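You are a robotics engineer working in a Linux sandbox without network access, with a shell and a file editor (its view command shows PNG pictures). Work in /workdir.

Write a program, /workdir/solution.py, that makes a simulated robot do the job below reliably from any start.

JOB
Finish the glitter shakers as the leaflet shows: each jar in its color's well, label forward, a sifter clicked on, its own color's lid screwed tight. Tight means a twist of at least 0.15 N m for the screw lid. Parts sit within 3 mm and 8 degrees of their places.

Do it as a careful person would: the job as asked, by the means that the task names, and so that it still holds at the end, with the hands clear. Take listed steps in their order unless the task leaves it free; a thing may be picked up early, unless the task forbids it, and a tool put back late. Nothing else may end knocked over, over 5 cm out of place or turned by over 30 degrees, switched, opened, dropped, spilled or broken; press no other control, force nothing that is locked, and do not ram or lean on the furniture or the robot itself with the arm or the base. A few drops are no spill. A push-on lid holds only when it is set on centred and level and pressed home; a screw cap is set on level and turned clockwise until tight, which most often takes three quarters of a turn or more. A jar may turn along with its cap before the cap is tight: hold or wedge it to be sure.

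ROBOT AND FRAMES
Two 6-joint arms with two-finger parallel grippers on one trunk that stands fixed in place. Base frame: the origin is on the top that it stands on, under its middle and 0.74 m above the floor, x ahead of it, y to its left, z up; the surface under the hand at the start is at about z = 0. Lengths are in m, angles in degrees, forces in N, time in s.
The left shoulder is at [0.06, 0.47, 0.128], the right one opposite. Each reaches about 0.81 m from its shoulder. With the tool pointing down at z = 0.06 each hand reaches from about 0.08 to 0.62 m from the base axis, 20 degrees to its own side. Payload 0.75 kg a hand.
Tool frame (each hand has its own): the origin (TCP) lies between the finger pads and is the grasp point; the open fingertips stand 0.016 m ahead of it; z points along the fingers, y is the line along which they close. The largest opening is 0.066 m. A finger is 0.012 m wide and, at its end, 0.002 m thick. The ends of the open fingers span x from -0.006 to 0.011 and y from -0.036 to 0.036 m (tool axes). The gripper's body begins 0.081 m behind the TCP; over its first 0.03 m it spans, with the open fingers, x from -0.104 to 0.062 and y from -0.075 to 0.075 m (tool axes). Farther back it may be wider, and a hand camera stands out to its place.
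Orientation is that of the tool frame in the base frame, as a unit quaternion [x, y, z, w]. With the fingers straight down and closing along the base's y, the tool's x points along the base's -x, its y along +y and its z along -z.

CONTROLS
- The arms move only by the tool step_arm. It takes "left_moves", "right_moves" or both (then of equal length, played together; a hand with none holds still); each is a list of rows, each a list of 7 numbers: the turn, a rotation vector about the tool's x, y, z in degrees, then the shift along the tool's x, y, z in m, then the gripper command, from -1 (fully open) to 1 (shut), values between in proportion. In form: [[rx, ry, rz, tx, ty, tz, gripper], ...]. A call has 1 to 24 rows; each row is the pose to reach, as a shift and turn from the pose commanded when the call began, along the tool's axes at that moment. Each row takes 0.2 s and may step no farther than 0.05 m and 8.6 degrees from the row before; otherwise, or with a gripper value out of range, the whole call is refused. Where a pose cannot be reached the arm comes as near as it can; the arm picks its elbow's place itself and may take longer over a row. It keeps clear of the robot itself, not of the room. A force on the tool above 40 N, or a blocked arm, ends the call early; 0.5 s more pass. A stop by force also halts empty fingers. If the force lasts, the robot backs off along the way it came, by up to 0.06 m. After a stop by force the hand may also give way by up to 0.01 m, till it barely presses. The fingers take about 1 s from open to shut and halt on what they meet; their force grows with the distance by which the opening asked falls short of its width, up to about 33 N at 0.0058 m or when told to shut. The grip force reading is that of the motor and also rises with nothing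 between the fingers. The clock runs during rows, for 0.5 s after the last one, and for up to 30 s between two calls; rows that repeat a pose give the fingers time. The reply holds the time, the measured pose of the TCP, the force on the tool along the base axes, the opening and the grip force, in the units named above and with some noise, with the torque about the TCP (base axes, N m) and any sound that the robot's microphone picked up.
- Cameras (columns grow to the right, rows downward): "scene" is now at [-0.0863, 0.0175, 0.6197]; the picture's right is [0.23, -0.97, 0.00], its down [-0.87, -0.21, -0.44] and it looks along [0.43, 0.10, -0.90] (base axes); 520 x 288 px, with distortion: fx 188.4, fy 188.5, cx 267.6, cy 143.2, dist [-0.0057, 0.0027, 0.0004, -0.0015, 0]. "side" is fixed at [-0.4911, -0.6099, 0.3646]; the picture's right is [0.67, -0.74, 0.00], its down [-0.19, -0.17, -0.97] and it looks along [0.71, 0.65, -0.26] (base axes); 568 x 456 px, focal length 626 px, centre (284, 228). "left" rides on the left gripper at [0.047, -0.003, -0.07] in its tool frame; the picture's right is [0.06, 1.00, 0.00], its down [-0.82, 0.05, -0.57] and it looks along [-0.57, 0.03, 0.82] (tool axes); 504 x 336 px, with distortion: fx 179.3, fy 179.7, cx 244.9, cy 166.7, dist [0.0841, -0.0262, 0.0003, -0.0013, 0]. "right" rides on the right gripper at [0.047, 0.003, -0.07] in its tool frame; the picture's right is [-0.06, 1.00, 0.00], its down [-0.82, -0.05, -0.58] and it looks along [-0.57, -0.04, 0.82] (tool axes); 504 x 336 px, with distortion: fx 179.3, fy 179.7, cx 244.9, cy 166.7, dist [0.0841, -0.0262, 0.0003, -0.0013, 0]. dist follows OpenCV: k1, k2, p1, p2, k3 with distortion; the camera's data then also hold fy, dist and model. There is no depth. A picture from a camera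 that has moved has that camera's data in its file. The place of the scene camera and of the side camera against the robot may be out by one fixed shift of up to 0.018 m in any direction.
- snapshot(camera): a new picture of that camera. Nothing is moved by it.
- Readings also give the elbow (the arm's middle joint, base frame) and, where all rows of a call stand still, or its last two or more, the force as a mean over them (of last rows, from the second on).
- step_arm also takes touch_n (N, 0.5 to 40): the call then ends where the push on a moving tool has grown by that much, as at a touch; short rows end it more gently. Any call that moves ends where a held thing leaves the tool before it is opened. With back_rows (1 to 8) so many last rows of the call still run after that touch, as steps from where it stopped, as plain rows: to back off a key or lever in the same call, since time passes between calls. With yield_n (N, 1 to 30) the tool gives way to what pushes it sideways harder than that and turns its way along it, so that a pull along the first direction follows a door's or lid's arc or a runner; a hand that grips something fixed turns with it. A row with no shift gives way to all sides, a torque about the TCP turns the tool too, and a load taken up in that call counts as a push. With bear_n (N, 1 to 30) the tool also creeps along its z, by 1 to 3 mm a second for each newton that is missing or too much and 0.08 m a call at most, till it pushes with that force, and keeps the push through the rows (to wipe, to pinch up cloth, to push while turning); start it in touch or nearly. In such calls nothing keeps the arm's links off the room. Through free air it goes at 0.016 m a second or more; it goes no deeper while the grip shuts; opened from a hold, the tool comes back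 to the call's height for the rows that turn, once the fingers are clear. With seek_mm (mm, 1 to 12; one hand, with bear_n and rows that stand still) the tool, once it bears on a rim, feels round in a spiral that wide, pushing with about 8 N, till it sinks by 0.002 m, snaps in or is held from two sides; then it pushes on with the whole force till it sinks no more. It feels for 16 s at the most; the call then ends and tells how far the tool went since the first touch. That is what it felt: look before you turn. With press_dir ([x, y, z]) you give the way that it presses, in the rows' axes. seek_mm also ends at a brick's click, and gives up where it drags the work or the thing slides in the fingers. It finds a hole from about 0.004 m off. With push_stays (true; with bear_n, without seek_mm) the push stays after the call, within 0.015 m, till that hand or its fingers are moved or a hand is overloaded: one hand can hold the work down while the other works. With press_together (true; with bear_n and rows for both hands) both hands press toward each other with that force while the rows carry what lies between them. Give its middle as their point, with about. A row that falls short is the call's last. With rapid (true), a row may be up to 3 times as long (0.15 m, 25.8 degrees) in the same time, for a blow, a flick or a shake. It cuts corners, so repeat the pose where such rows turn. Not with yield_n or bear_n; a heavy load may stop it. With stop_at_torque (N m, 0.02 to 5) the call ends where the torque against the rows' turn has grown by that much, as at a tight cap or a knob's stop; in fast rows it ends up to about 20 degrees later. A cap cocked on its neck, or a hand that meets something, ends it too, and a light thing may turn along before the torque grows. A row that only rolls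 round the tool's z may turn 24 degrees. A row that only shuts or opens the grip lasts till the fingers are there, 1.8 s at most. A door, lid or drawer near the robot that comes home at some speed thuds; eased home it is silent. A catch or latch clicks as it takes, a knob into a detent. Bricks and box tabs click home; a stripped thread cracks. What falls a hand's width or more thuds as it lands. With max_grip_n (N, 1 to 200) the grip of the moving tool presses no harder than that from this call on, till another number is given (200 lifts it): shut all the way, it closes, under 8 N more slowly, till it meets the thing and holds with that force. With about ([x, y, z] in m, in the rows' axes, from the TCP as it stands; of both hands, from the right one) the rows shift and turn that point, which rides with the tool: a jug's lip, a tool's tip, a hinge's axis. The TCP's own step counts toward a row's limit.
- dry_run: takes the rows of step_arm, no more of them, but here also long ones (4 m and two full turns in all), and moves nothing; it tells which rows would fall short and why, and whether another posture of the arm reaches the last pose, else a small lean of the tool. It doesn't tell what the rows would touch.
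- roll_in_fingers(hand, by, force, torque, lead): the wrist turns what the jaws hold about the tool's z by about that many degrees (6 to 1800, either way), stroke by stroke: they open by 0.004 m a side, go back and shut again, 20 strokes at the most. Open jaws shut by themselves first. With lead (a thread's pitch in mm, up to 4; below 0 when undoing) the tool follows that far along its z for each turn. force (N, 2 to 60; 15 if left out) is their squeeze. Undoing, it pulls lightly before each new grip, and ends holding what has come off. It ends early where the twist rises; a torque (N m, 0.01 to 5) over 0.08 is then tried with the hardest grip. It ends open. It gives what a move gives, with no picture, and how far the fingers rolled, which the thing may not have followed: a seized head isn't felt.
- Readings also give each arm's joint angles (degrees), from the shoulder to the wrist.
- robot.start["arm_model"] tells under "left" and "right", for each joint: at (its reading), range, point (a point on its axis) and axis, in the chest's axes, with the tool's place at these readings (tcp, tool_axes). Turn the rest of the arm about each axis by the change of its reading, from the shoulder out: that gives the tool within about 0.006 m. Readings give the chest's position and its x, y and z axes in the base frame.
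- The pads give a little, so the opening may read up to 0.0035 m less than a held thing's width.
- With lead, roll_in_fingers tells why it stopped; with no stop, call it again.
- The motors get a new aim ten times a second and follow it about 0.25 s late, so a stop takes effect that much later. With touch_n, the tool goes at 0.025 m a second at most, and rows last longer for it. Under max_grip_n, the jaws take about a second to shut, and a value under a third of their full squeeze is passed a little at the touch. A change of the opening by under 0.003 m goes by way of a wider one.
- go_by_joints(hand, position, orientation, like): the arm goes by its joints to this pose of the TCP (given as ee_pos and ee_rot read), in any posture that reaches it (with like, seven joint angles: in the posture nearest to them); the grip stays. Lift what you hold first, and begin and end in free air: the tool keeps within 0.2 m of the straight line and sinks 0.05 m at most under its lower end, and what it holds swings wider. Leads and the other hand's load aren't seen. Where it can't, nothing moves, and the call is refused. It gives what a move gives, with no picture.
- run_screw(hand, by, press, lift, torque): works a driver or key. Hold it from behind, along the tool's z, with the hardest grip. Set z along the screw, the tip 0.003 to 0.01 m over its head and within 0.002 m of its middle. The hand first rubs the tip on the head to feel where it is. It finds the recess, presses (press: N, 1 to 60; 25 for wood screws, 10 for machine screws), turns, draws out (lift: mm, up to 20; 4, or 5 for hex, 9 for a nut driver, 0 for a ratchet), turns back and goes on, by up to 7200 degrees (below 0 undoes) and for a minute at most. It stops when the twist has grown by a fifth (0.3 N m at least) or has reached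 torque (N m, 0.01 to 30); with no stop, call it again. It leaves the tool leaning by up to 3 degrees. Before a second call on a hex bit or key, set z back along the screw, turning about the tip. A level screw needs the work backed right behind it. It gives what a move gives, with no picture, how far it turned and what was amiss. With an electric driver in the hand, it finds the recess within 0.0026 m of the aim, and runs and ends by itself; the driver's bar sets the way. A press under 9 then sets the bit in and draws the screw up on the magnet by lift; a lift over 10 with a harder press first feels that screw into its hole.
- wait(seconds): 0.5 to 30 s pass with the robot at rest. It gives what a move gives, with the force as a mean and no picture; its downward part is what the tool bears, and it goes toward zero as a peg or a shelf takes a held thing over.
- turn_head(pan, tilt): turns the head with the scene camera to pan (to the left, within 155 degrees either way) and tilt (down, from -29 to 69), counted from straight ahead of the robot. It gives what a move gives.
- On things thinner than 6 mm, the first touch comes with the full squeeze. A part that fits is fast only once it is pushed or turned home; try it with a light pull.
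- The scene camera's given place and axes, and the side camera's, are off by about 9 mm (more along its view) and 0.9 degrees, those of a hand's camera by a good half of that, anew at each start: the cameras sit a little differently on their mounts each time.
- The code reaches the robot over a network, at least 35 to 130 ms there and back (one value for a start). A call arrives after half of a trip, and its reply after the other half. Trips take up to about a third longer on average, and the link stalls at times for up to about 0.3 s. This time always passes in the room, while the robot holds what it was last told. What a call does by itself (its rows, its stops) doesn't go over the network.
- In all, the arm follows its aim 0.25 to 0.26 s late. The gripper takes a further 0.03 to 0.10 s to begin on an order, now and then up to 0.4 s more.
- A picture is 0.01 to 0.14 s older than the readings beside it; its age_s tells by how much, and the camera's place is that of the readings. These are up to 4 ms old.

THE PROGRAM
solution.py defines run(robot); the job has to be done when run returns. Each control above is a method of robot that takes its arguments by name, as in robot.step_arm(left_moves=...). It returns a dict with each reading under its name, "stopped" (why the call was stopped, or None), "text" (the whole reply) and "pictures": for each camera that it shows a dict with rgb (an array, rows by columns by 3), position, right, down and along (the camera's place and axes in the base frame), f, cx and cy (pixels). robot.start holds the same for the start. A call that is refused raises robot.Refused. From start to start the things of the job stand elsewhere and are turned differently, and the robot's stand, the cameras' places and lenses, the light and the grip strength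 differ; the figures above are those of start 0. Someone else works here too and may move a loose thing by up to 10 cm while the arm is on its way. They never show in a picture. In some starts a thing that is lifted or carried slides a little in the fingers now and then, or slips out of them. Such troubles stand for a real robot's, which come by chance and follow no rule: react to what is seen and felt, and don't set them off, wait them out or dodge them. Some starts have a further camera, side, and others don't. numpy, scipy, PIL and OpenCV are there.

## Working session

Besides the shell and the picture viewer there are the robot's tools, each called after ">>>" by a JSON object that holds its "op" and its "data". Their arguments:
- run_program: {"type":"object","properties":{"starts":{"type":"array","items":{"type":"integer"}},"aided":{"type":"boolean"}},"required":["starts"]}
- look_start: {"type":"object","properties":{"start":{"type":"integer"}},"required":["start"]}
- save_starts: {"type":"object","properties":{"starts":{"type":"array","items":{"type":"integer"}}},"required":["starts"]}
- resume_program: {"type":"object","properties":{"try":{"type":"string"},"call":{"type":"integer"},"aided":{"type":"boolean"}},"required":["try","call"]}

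Start 0 reads:
time: 0.0
left_ee_pos: [0.339, 0.0953, 0.2239]
left_ee_rot: [0.003, 1.0, 0.007, -0.004]
left_wrist_force: [0.2, -0.6, -0.5]
left_torque: [0.01, 0.02, 0.0]
left_finger_gap: 0.0659
left_grip_force: 0.0
left_joint angles: [53.4, 23.4, 0.0, 58.1, 0.0, 99.4, 53.0]
left_elbow: [0.1642, 0.3299, 0.3801]
right_ee_pos: [0.2742, -0.2236, 0.3227]
right_ee_rot: [-0.002, 1.0, -0.005, -0.004]
right_wrist_force: [-0.8, -0.5, -0.2]
right_torque: [-0.03, 0.03, -0.01]
right_finger_gap: 0.0659
right_grip_force: 0.0
right_joint angles: [49.0, -3.0, 0.0, 75.2, 0.0, 108.6, 48.8]
right_elbow: [0.0891, -0.4369, 0.4309]
chest position: [-0.0001, 0.0001, 0.1281]
chest axes: [[1.0, 0.0004, 0.0], [-0.0004, 1.0, 0.0], [0.0, 0.0, 1.0]]
head pan, tilt: [13.4, 63.8]
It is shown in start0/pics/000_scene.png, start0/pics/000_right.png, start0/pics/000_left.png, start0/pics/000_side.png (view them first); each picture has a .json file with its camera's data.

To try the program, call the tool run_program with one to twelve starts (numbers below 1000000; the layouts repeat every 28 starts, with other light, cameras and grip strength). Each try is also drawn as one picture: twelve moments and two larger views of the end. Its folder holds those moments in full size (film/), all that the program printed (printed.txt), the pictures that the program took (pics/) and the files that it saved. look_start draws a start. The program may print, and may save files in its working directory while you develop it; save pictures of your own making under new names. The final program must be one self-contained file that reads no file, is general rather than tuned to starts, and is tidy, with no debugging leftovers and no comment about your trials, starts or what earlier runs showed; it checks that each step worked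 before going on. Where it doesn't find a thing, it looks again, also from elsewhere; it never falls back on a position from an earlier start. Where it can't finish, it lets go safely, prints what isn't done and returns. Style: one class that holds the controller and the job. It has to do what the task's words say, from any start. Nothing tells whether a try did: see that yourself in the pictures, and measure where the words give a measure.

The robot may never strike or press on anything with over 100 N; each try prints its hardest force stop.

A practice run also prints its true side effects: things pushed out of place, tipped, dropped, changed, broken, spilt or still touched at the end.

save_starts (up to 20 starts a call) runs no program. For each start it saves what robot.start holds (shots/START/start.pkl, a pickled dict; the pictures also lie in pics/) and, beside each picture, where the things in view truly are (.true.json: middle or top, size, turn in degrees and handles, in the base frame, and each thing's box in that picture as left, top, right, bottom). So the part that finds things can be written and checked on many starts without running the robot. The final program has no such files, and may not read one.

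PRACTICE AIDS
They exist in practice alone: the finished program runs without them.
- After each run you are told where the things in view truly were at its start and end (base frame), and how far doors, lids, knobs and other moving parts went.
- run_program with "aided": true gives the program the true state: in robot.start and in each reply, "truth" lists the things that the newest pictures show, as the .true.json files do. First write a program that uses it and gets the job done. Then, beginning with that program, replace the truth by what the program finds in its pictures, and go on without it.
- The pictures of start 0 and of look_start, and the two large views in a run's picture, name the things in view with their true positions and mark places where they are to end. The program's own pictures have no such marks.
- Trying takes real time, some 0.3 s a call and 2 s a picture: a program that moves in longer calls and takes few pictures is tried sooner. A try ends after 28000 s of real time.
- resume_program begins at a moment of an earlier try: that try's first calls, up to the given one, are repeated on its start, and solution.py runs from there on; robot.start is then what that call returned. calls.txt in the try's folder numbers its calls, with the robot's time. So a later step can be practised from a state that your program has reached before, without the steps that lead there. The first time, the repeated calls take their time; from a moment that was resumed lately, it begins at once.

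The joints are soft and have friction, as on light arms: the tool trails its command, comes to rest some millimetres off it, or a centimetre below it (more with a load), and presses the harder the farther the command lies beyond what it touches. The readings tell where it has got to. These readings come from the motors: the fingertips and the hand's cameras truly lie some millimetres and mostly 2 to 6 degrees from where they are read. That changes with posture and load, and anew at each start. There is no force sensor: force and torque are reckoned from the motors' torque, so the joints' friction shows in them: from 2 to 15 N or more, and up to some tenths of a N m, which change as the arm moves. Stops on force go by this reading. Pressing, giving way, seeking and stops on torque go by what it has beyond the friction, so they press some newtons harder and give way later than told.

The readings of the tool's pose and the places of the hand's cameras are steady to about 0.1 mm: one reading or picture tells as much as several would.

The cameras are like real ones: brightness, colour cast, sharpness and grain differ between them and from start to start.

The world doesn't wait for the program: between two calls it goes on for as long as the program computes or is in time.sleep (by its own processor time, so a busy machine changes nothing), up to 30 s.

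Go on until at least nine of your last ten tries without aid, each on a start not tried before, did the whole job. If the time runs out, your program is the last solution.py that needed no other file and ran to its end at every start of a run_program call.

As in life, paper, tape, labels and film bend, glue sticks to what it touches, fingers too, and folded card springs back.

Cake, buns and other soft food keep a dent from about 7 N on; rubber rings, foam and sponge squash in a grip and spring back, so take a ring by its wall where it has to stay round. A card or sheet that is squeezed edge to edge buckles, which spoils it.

```bash
cd /workdir; ls -laR . | head -50; cat start0/pics/*.json; nproc; free -g; python3 -V
```

```text
.:
total 16
drwxr-xr-x  4 agent agent 4096 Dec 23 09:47 .
drwxr-xr-x 22 root  root  4096 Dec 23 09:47 ..
drwxr-xr-x  2 agent agent 4096 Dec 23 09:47 pics
drwxr-xr-x  3 agent agent 4096 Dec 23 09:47 start0

./pics:
total 8
drwxr-xr-x 2 agent agent 4096 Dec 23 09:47 .
drwxr-xr-x 4 agent agent 4096 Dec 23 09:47 ..

./start0:
total 12
drwxr-xr-x 3 agent agent 4096 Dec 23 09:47 .
drwxr-xr-x 4 agent agent 4096 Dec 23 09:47 ..
drwxr-xr-x 2 agent agent 4096 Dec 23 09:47 pics

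./start0/pics:
total 1104
drwxr-xr-x 2 agent agent   4096 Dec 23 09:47 .
drwxr-xr-x 3 agent agent   4096 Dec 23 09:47 ..
-rw-r--r-- 1 agent agent    275 Jan  1  1970 000_left.json
-rw-r--r-- 1 agent agent 269075 Jan  1  1970 000_left.png
-rw-r--r-- 1 agent agent    279 Jan  1  1970 000_right.json
-rw-r--r-- 1 agent agent 234719 Jan  1  1970 000_right.png
-rw-r--r-- 1 agent agent    278 Jan  1  1970 000_scene.json
-rw-r--r-- 1 agent agent 221439 Jan  1  1970 000_scene.png
-rw-r--r-- 1 agent agent    200 Jan  1  1970 000_side.json
-rw-r--r-- 1 agent agent 372298 Jan  1  1970 000_side.png
{"position": [0.2913, 0.0912, 0.2943], "right": [-0.0551, 0.9984, 0.0144], "down": [0.8225, 0.0372, 0.5676], "along": [0.5661, 0.0431, -0.8232], "f": 179.3, "cx": 244.9, "cy": 166.7, "fy": 179.7, "dist": [0.0841, -0.0262, 0.0003, -0.0013, 0], "model": "radial", "age_s": 0.1}{"position": [0.2274, -0.2207, 0.3938], "right": [0.057, 0.9983, -0.0109], "down": [0.8216, -0.0406, 0.5685], "along": [0.5671, -0.0414, -0.8226], "f": 179.3, "cx": 244.9, "cy": 166.7, "fy": 179.7, "dist": [0.0841, -0.0262, 0.0003, -0.0013, 0], "model": "radial", "age_s": 0.093}{"position": [-0.0863, 0.0175, 0.6197], "right": [0.2313, -0.9729, 0.0], "down": [-0.8728, -0.2075, -0.4418], "along": [0.4298, 0.1022, -0.8971], "f": 188.4, "cx": 267.6, "cy": 143.2, "fy": 188.5, "dist": [-0.0057, 0.0027, 0.0004, -0.0015, 0], "model": "radial", "age_s": 0.099}{"position": [-0.4911, -0.6099, 0.3646], "right": [0.6724, -0.7402, 0.0], "down": [-0.1918, -0.1742, -0.9658], "along": [0.7149, 0.6495, -0.2591], "f": 626.4, "cx": 284.0, "cy": 228.0, "age_s": 0.106}2
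               total        used        free      shared  buff/cache   available
Mem:               3           0           3           0           0           3
Swap:              0           0           0
Python 3.13.15
```

View /workdir/start0/pics/000_scene.png

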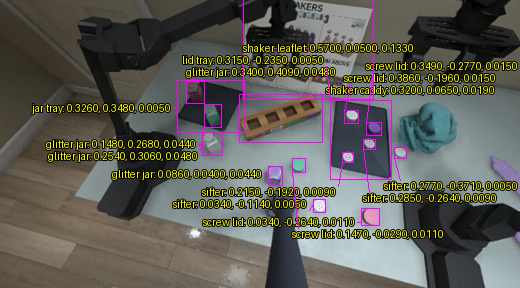

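View /workdir/start0/pics/000_right.png

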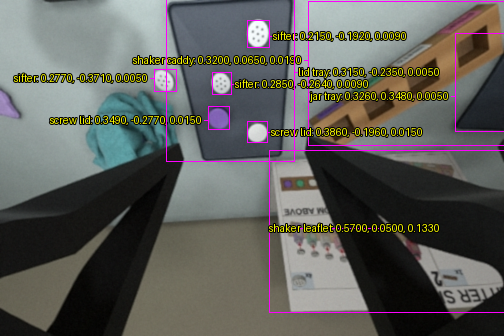

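View /workdir/start0/pics/000_left.png

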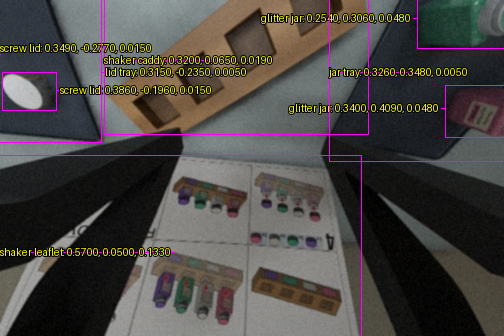

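View /workdir/start0/pics/000_side.png

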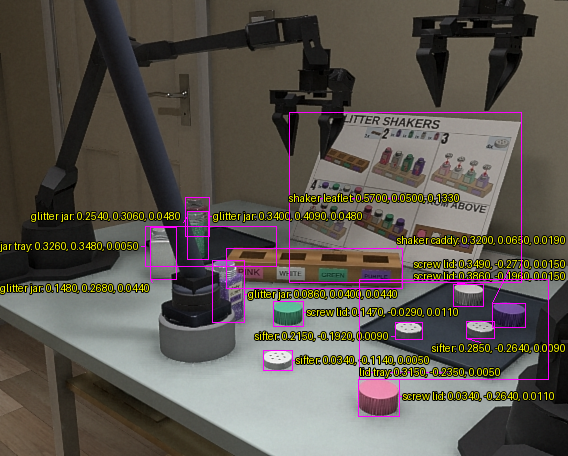

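>>> {"op": "save_starts", "data": {"starts": [0,1,2,3,4,5,6,7,8,9,10,11,12,13]}}

```text
shots/0: start.pkl, pics/000_scene.true.json, pics/000_right.true.json, pics/000_left.true.json, pics/000_side.true.json
shots/1: start.pkl, pics/000_scene.true.json, pics/000_right.true.json, pics/000_left.true.json, pics/000_side.true.json
shots/2: start.pkl, pics/000_scene.true.json, pics/000_right.true.json, pics/000_left.true.json, pics/000_side.true.json
shots/3: start.pkl, pics/000_scene.true.json, pics/000_right.true.json, pics/000_left.true.json, pics/000_side.true.json
shots/4: start.pkl, pics/000_scene.true.json, pics/000_right.true.json, pics/000_left.true.json, pics/000_side.true.json
shots/5: start.pkl, pics/000_scene.true.json, pics/000_right.true.json, pics/000_left.true.json, pics/000_side.true.json
shots/6: start.pkl, pics/000_scene.true.json, pics/000_right.true.json, pics/000_left.true.json, pics/000_side.true.json
shots/7: start.pkl, pics/000_scene.true.json, pics/000_right.true.json, pics/000_left.true.json, pics/000_side.true.json
shots/8: start.pkl, pics/000_scene.true.json, pics/000_right.true.json, pics/000_left.true.json, pics/000_side.true.json
shots/9: start.pkl, pics/000_scene.true.json, pics/000_right.true.json, pics/000_left.true.json, pics/000_side.true.json
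shots/10: start.pkl, pics/000_scene.true.json, pics/000_right.true.json, pics/000_left.true.json, pics/000_side.true.json
shots/11: start.pkl, pics/000_scene.true.json, pics/000_right.true.json, pics/000_left.true.json, pics/000_side.true.json
shots/12: start.pkl, pics/000_scene.true.json, pics/000_right.true.json, pics/000_left.true.json, pics/000_side.true.json
shots/13: start.pkl, pics/000_scene.true.json, pics/000_right.true.json, pics/000_left.true.json, pics/000_side.true.json
```

>>> {"op": "save_starts", "data": {"starts": [14,15,16,17,18,19,20,21,22,23,24,25,26,27]}}

```text
shots/14: start.pkl, pics/000_scene.true.json, pics/000_right.true.json, pics/000_left.true.json, pics/000_side.true.json
shots/15: start.pkl, pics/000_scene.true.json, pics/000_right.true.json, pics/000_left.true.json, pics/000_side.true.json
shots/16: start.pkl, pics/000_scene.true.json, pics/000_right.true.json, pics/000_left.true.json, pics/000_side.true.json
shots/17: start.pkl, pics/000_scene.true.json, pics/000_right.true.json, pics/000_left.true.json, pics/000_side.true.json
shots/18: start.pkl, pics/000_scene.true.json, pics/000_right.true.json, pics/000_left.true.json, pics/000_side.true.json
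shots/19: start.pkl, pics/000_scene.true.json, pics/000_right.true.json, pics/000_left.true.json, pics/000_side.true.json
shots/20: start.pkl, pics/000_scene.true.json, pics/000_right.true.json, pics/000_left.true.json, pics/000_side.true.json
shots/21: start.pkl, pics/000_scene.true.json, pics/000_right.true.json, pics/000_left.true.json, pics/000_side.true.json
shots/22: start.pkl, pics/000_scene.true.json, pics/000_right.true.json, pics/000_left.true.json, pics/000_side.true.json
shots/23: start.pkl, pics/000_scene.true.json, pics/000_right.true.json, pics/000_left.true.json, pics/000_side.true.json
shots/24: start.pkl, pics/000_scene.true.json, pics/000_right.true.json, pics/000_left.true.json, pics/000_side.true.json
shots/25: start.pkl, pics/000_scene.true.json, pics/000_right.true.json, pics/000_left.true.json, pics/000_side.true.json
shots/26: start.pkl, pics/000_scene.true.json, pics/000_right.true.json, pics/000_left.true.json, pics/000_side.true.json
shots/27: start.pkl, pics/000_scene.true.json, pics/000_right.true.json, pics/000_left.true.json, pics/000_side.true.json
```

```bash
cd /workdir; ls -la shots/0 shots/0/pics; cat shots/0/pics/000_scene.true.json; python3 -c "
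import pickle
s=pickle.load(open('shots/0/start.pkl','rb'))
for k,v in s.items():
    if k=='pictures':
        for c,p in v.items(): print(c,{a:(b.shape if a=='rgb' else b) for a,b in p.items()})
    else: print(k,repr(v))
"
```

```text
shots/0:
total 2208
drwxr-xr-x  3 agent agent    4096 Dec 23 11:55 .
drwxr-xr-x 30 agent agent    4096 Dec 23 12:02 ..
drwxr-xr-x  2 agent agent    4096 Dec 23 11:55 pics
-rw-r--r--  1 agent agent 2247814 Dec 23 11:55 start.pkl

shots/0/pics:
total 1088
drwxr-xr-x 2 agent agent   4096 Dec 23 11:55 .
drwxr-xr-x 3 agent agent   4096 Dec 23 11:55 ..
-rw-r--r-- 1 agent agent    275 Jan  1  1970 000_left.json
-rw-r--r-- 1 agent agent 273500 Jan  1  1970 000_left.png
-rw-r--r-- 1 agent agent   2484 Jan  1  1970 000_left.true.json
-rw-r--r-- 1 agent agent    279 Jan  1  1970 000_right.json
-rw-r--r-- 1 agent agent 227163 Jan  1  1970 000_right.png
-rw-r--r-- 1 agent agent   2511 Jan  1  1970 000_right.true.json
-rw-r--r-- 1 agent agent    278 Jan  1  1970 000_scene.json
-rw-r--r-- 1 agent agent 202018 Jan  1  1970 000_scene.png
-rw-r--r-- 1 agent agent   2719 Jan  1  1970 000_scene.true.json
-rw-r--r-- 1 agent agent    200 Jan  1  1970 000_side.json
-rw-r--r-- 1 agent agent 363595 Jan  1  1970 000_side.png
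-rw-r--r-- 1 agent agent   2695 Jan  1  1970 000_side.true.json
{"time_s": 0.0, "things": [{"name": "shaker caddy", "centre": [0.32, 0.065, 0.019], "size": [0.3, 0.084, 0.038], "yaw": -54.0, "tilt": 0, "foot_top_z": [0.0, 0.038], "box": [239, 94, 322, 142]}, {"name": "glitter jar", "centre": [0.34, 0.409, 0.048], "size": [0.041, 0.041, 0.087], "yaw": 18.0, "tilt": 0, "foot_top_z": [0.004, 0.091], "box": [186, 81, 204, 103]}, {"name": "glitter jar", "centre": [0.148, 0.268, 0.044], "size": [0.041, 0.041, 0.087], "yaw": 48.0, "tilt": 0, "foot_top_z": [0.0, 0.087], "box": [202, 132, 222, 155]}, {"name": "glitter jar", "centre": [0.254, 0.306, 0.048], "size": [0.041, 0.041, 0.087], "yaw": -142.0, "tilt": 0, "foot_top_z": [0.004, 0.091], "box": [204, 104, 221, 127]}, {"name": "glitter jar", "centre": [0.086, 0.04, 0.044], "size": [0.041, 0.041, 0.087], "yaw": 7.0, "tilt": 0, "foot_top_z": [0.0, 0.087], "box": [268, 166, 282, 185]}, {"name": "sifter", "centre": [0.034, -0.114, 0.005], "size": [0.036, 0.036, 0.01], "yaw": -1.0, "tilt": 0, "foot_top_z": [0.0, 0.01], "box": [313, 199, 325, 212]}, {"name": "screw lid", "centre": [0.034, -0.264, 0.011], "size": [0.043, 0.043, 0.021], "yaw": -11.0, "tilt": 0, "foot_top_z": [0.0, 0.021], "box": [361, 208, 379, 225]}, {"name": "sifter", "centre": [0.277, -0.371, 0.005], "size": [0.036, 0.036, 0.01], "yaw": 79.0, "tilt": 0, "foot_top_z": [0.0, 0.01], "box": [394, 147, 406, 158]}, {"name": "screw lid", "centre": [0.386, -0.196, 0.015], "size": [0.043, 0.043, 0.021], "yaw": 123.0, "tilt": 0, "foot_top_z": [0.004, 0.025], "box": [344, 110, 358, 123]}, {"name": "sifter", "centre": [0.215, -0.192, 0.009], "size": [0.036, 0.036, 0.01], "yaw": -112.0, "tilt": 0, "foot_top_z": [0.004, 0.014], "box": [342, 152, 353, 162]}, {"name": "screw lid",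 "centre": [0.147, -0.029, 0.011], "size": [0.043, 0.043, 0.021], "yaw": 155.0, "tilt": 0, "foot_top_z": [0.0, 0.021], "box": [292, 158, 305, 172]}, {"name": "sifter", "centre": [0.285, -0.264, 0.009], "size": [0.036, 0.036, 0.01], "yaw": -62.0, "tilt": 0, "foot_top_z": [0.004, 0.014], "box": [363, 139, 375, 149]}, {"name": "screw lid", "centre": [0.349, -0.277, 0.015], "size": [0.043, 0.043, 0.021], "yaw": 90.0, "tilt": 0, "foot_top_z": [0.004, 0.025], "box": [366, 122, 381, 135]}, {"name": "shaker leaflet", "centre": [0.57, 0.05, 0.133], "size": [0.42, 0.193, 0.265], "yaw": -90.0, "tilt": 0, "foot_top_z": [0.0, 0.265], "box": [243, -1, 373, 99]}, {"name": "lid tray", "centre": [0.315, -0.235, 0.005], "size": [0.2, 0.29, 0.01], "yaw": -90.0, "tilt": 0, "foot_top_z": [0.0, 0.01], "box": [330, 100, 391, 179]}, {"name": "jar tray", "centre": [0.326, 0.348, 0.005], "size": [0.2, 0.2, 0.01], "yaw": -96.0, "tilt": 0, "foot_top_z": [0.0, 0.01], "box": [177, 80, 244, 132]}]}stopped None
text 'time: 0.0\nleft_ee_pos: [0.339, 0.0953, 0.2239]\nleft_ee_rot: [0.003, 1.0, 0.007, -0.004]\nleft_wrist_force: [0.2, -0.6, -0.5]\nleft_torque: [0.01, 0.02, 0.0]\nleft_finger_gap: 0.0659\nleft_grip_force: 0.0\nleft_joint angles: [53.4, 23.4, 0.0, 58.1, 0.0, 99.4, 53.0]\nleft_elbow: [0.1642, 0.3299, 0.3801]\nright_ee_pos: [0.2742, -0.2236, 0.3227]\nright_ee_rot: [-0.002, 1.0, -0.005, -0.004]\nright_wrist_force: [-0.8, -0.5, -0.2]\nright_torque: [-0.03, 0.03, -0.01]\nright_finger_gap: 0.0659\nright_grip_force: 0.0\nright_joint angles: [49.0, -3.0, 0.0, 75.2, 0.0, 108.6, 48.8]\nright_elbow: [0.0891, -0.4369, 0.4309]\nchest position: [-0.0001, 0.0001, 0.1281]\nchest axes: [[1.0, 0.0004, 0.0], [-0.0004, 1.0, 0.0], [0.0, 0.0, 1.0]]\nhead pan, tilt: [13.4, 63.8]'
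time 0.0
left_ee_pos [0.339, 0.0953, 0.2239]
left_ee_rot [0.003, 1.0, 0.007, -0.004]
left_wrist_force [0.2, -0.6, -0.5]
left_torque [0.01, 0.02, 0.0]
left_finger_gap 0.0659
left_grip_force 0.0
left_joint angles [53.4, 23.4, 0.0, 58.1, 0.0, 99.4, 53.0]
left_elbow [0.1642, 0.3299, 0.3801]
right_ee_pos [0.2742, -0.2236, 0.3227]
right_ee_rot [-0.002, 1.0, -0.005, -0.004]
right_wrist_force [-0.8, -0.5, -0.2]
right_torque [-0.03, 0.03, -0.01]
right_finger_gap 0.0659
right_grip_force 0.0
right_joint angles [49.0, -3.0, 0.0, 75.2, 0.0, 108.6, 48.8]
right_elbow [0.0891, -0.4369, 0.4309]
chest position [-0.0001, 0.0001, 0.1281]
chest axes [[1.0, 0.0004, 0.0], [-0.0004, 1.0, 0.0], [0.0, 0.0, 1.0]]
head pan, tilt [13.4, 63.8]
scene {'position': array([-0.0863,  0.0175,  0.6197]), 'right': array([ 0.2313, -0.9729,  0.    ]), 'down': array([-0.8728, -0.2075, -0.4418]), 'along': array([ 0.4298,  0.1022, -0.8971]), 'f': 188.4, 'cx': 267.6, 'cy': 143.2, 'fy': 188.5, 'dist': array([-0.0057,  0.0027,  0.0004, -0.0015,  0.    ]), 'model': 'radial', 'age_s': 0.099, 'rgb': (288, 520, 3)}
right {'position': array([ 0.2274, -0.2207,  0.3938]), 'right': array([ 0.057 ,  0.9983, -0.0109]), 'down': array([ 0.8216, -0.0406,  0.5685]), 'along': array([ 0.5671, -0.0414, -0.8226]), 'f': 179.3, 'cx': 244.9, 'cy': 166.7, 'fy': 179.7, 'dist': array([ 0.0841, -0.0262,  0.0003, -0.0013,  0.    ]), 'model': 'radial', 'age_s': 0.093, 'rgb': (336, 504, 3)}
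left {'position': array([0.2913, 0.0912, 0.2943]), 'right': array([-0.0551,  0.9984,  0.0144]), 'down': array([0.8225, 0.0372, 0.5676]), 'along': array([ 0.5661,  0.0431, -0.8232]), 'f': 179.3, 'cx': 244.9, 'cy': 166.7, 'fy': 179.7, 'dist': array([ 0.0841, -0.0262,  0.0003, -0.0013,  0.    ]), 'model': 'radial', 'age_s': 0.1, 'rgb': (336, 504, 3)}
side {'position': array([-0.4911, -0.6099,  0.3646]), 'right': array([ 0.6724, -0.7402,  0.    ]), 'down': array([-0.1918, -0.1742, -0.9658]), 'along': array([ 0.7149,  0.6495, -0.2591]), 'f': 626.4, 'cx': 284.0, 'cy': 228.0, 'age_s': 0.106, 'rgb': (456, 568, 3)}
arm_model {'left': {'at': [53.36, 23.44, 0.0, 58.11, 0.0, 99.42, 53.03], 'range': [[-175.0, 175.0], [-104.0, 70.0], [0.0, 0.0], [2.0, 178.0], [-175.0, 175.0], [-105.0, 126.0], [-175.0, 175.0]], 'point': [[0.06, 0.47, -0.048], [0.06, 0.47, 0.0], [0.06, 0.47, 0.0], [0.1638, 0.3304, 0.2516], [0.2819, 0.1717, 0.281], [0.3409, 0.0923, 0.2957], [0.3398, 0.0937, 0.191]], 'axis': [[0.0, 0.0, -1.0], [0.8024, 0.5968, 0.0], [0.0, 0.0, 0.0], [0.8024, 0.5968, 0.0], [-0.5903, 0.7937, -0.147], [0.8024, 0.5968, 0.0], [0.01, -0.0135, 0.9999]], 'slides': [False, False, False, False, False, False, False], 'tcp': [0.339, 0.095, 0.096], 'tool_axes': [[-0.9999, 0.005, 0.0093], [0.0051, 0.9999, 0.0135], [-0.0092, 0.0135, -0.9999]]}, 'right': {'at': [49.01, -3.04, 0.0, 75.23, -0.03, 108.61, 48.82], 'range': [[-175.0, 175.0], [-104.0, 70.0], [0.0, 0.0], [2.0, 178.0], [-175.0, 175.0], [-105.0, 126.0], [-175.0, 175.0]], 'point': [[0.06, -0.47, -0.048], [0.06, -0.47, 0.0], [0.06, -0.47, 0.0], [0.0886, -0.4371, 0.3028], [0.2134, -0.2934, 0.364], [0.2759, -0.2215, 0.3946], [0.275, -0.2227, 0.2898]], 'axis': [[0.0, 0.0, 1.0], [-0.7548, 0.6559, 0.0], [0.0, 0.0, 0.0], [-0.7548, 0.6559, 0.0], [0.6245,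 0.7186, 0.3059], [-0.7547, 0.656, -0.0005], [-0.0087, -0.0108, -0.9999]], 'slides': [False, False, False, False, False, False, False], 'tcp': [0.2742, -0.2237, 0.1948], 'tool_axes': [[-1.0, -0.0023, 0.0079], [-0.0023, 0.9999, -0.0108], [-0.0079, -0.0108, -0.9999]]}}
```

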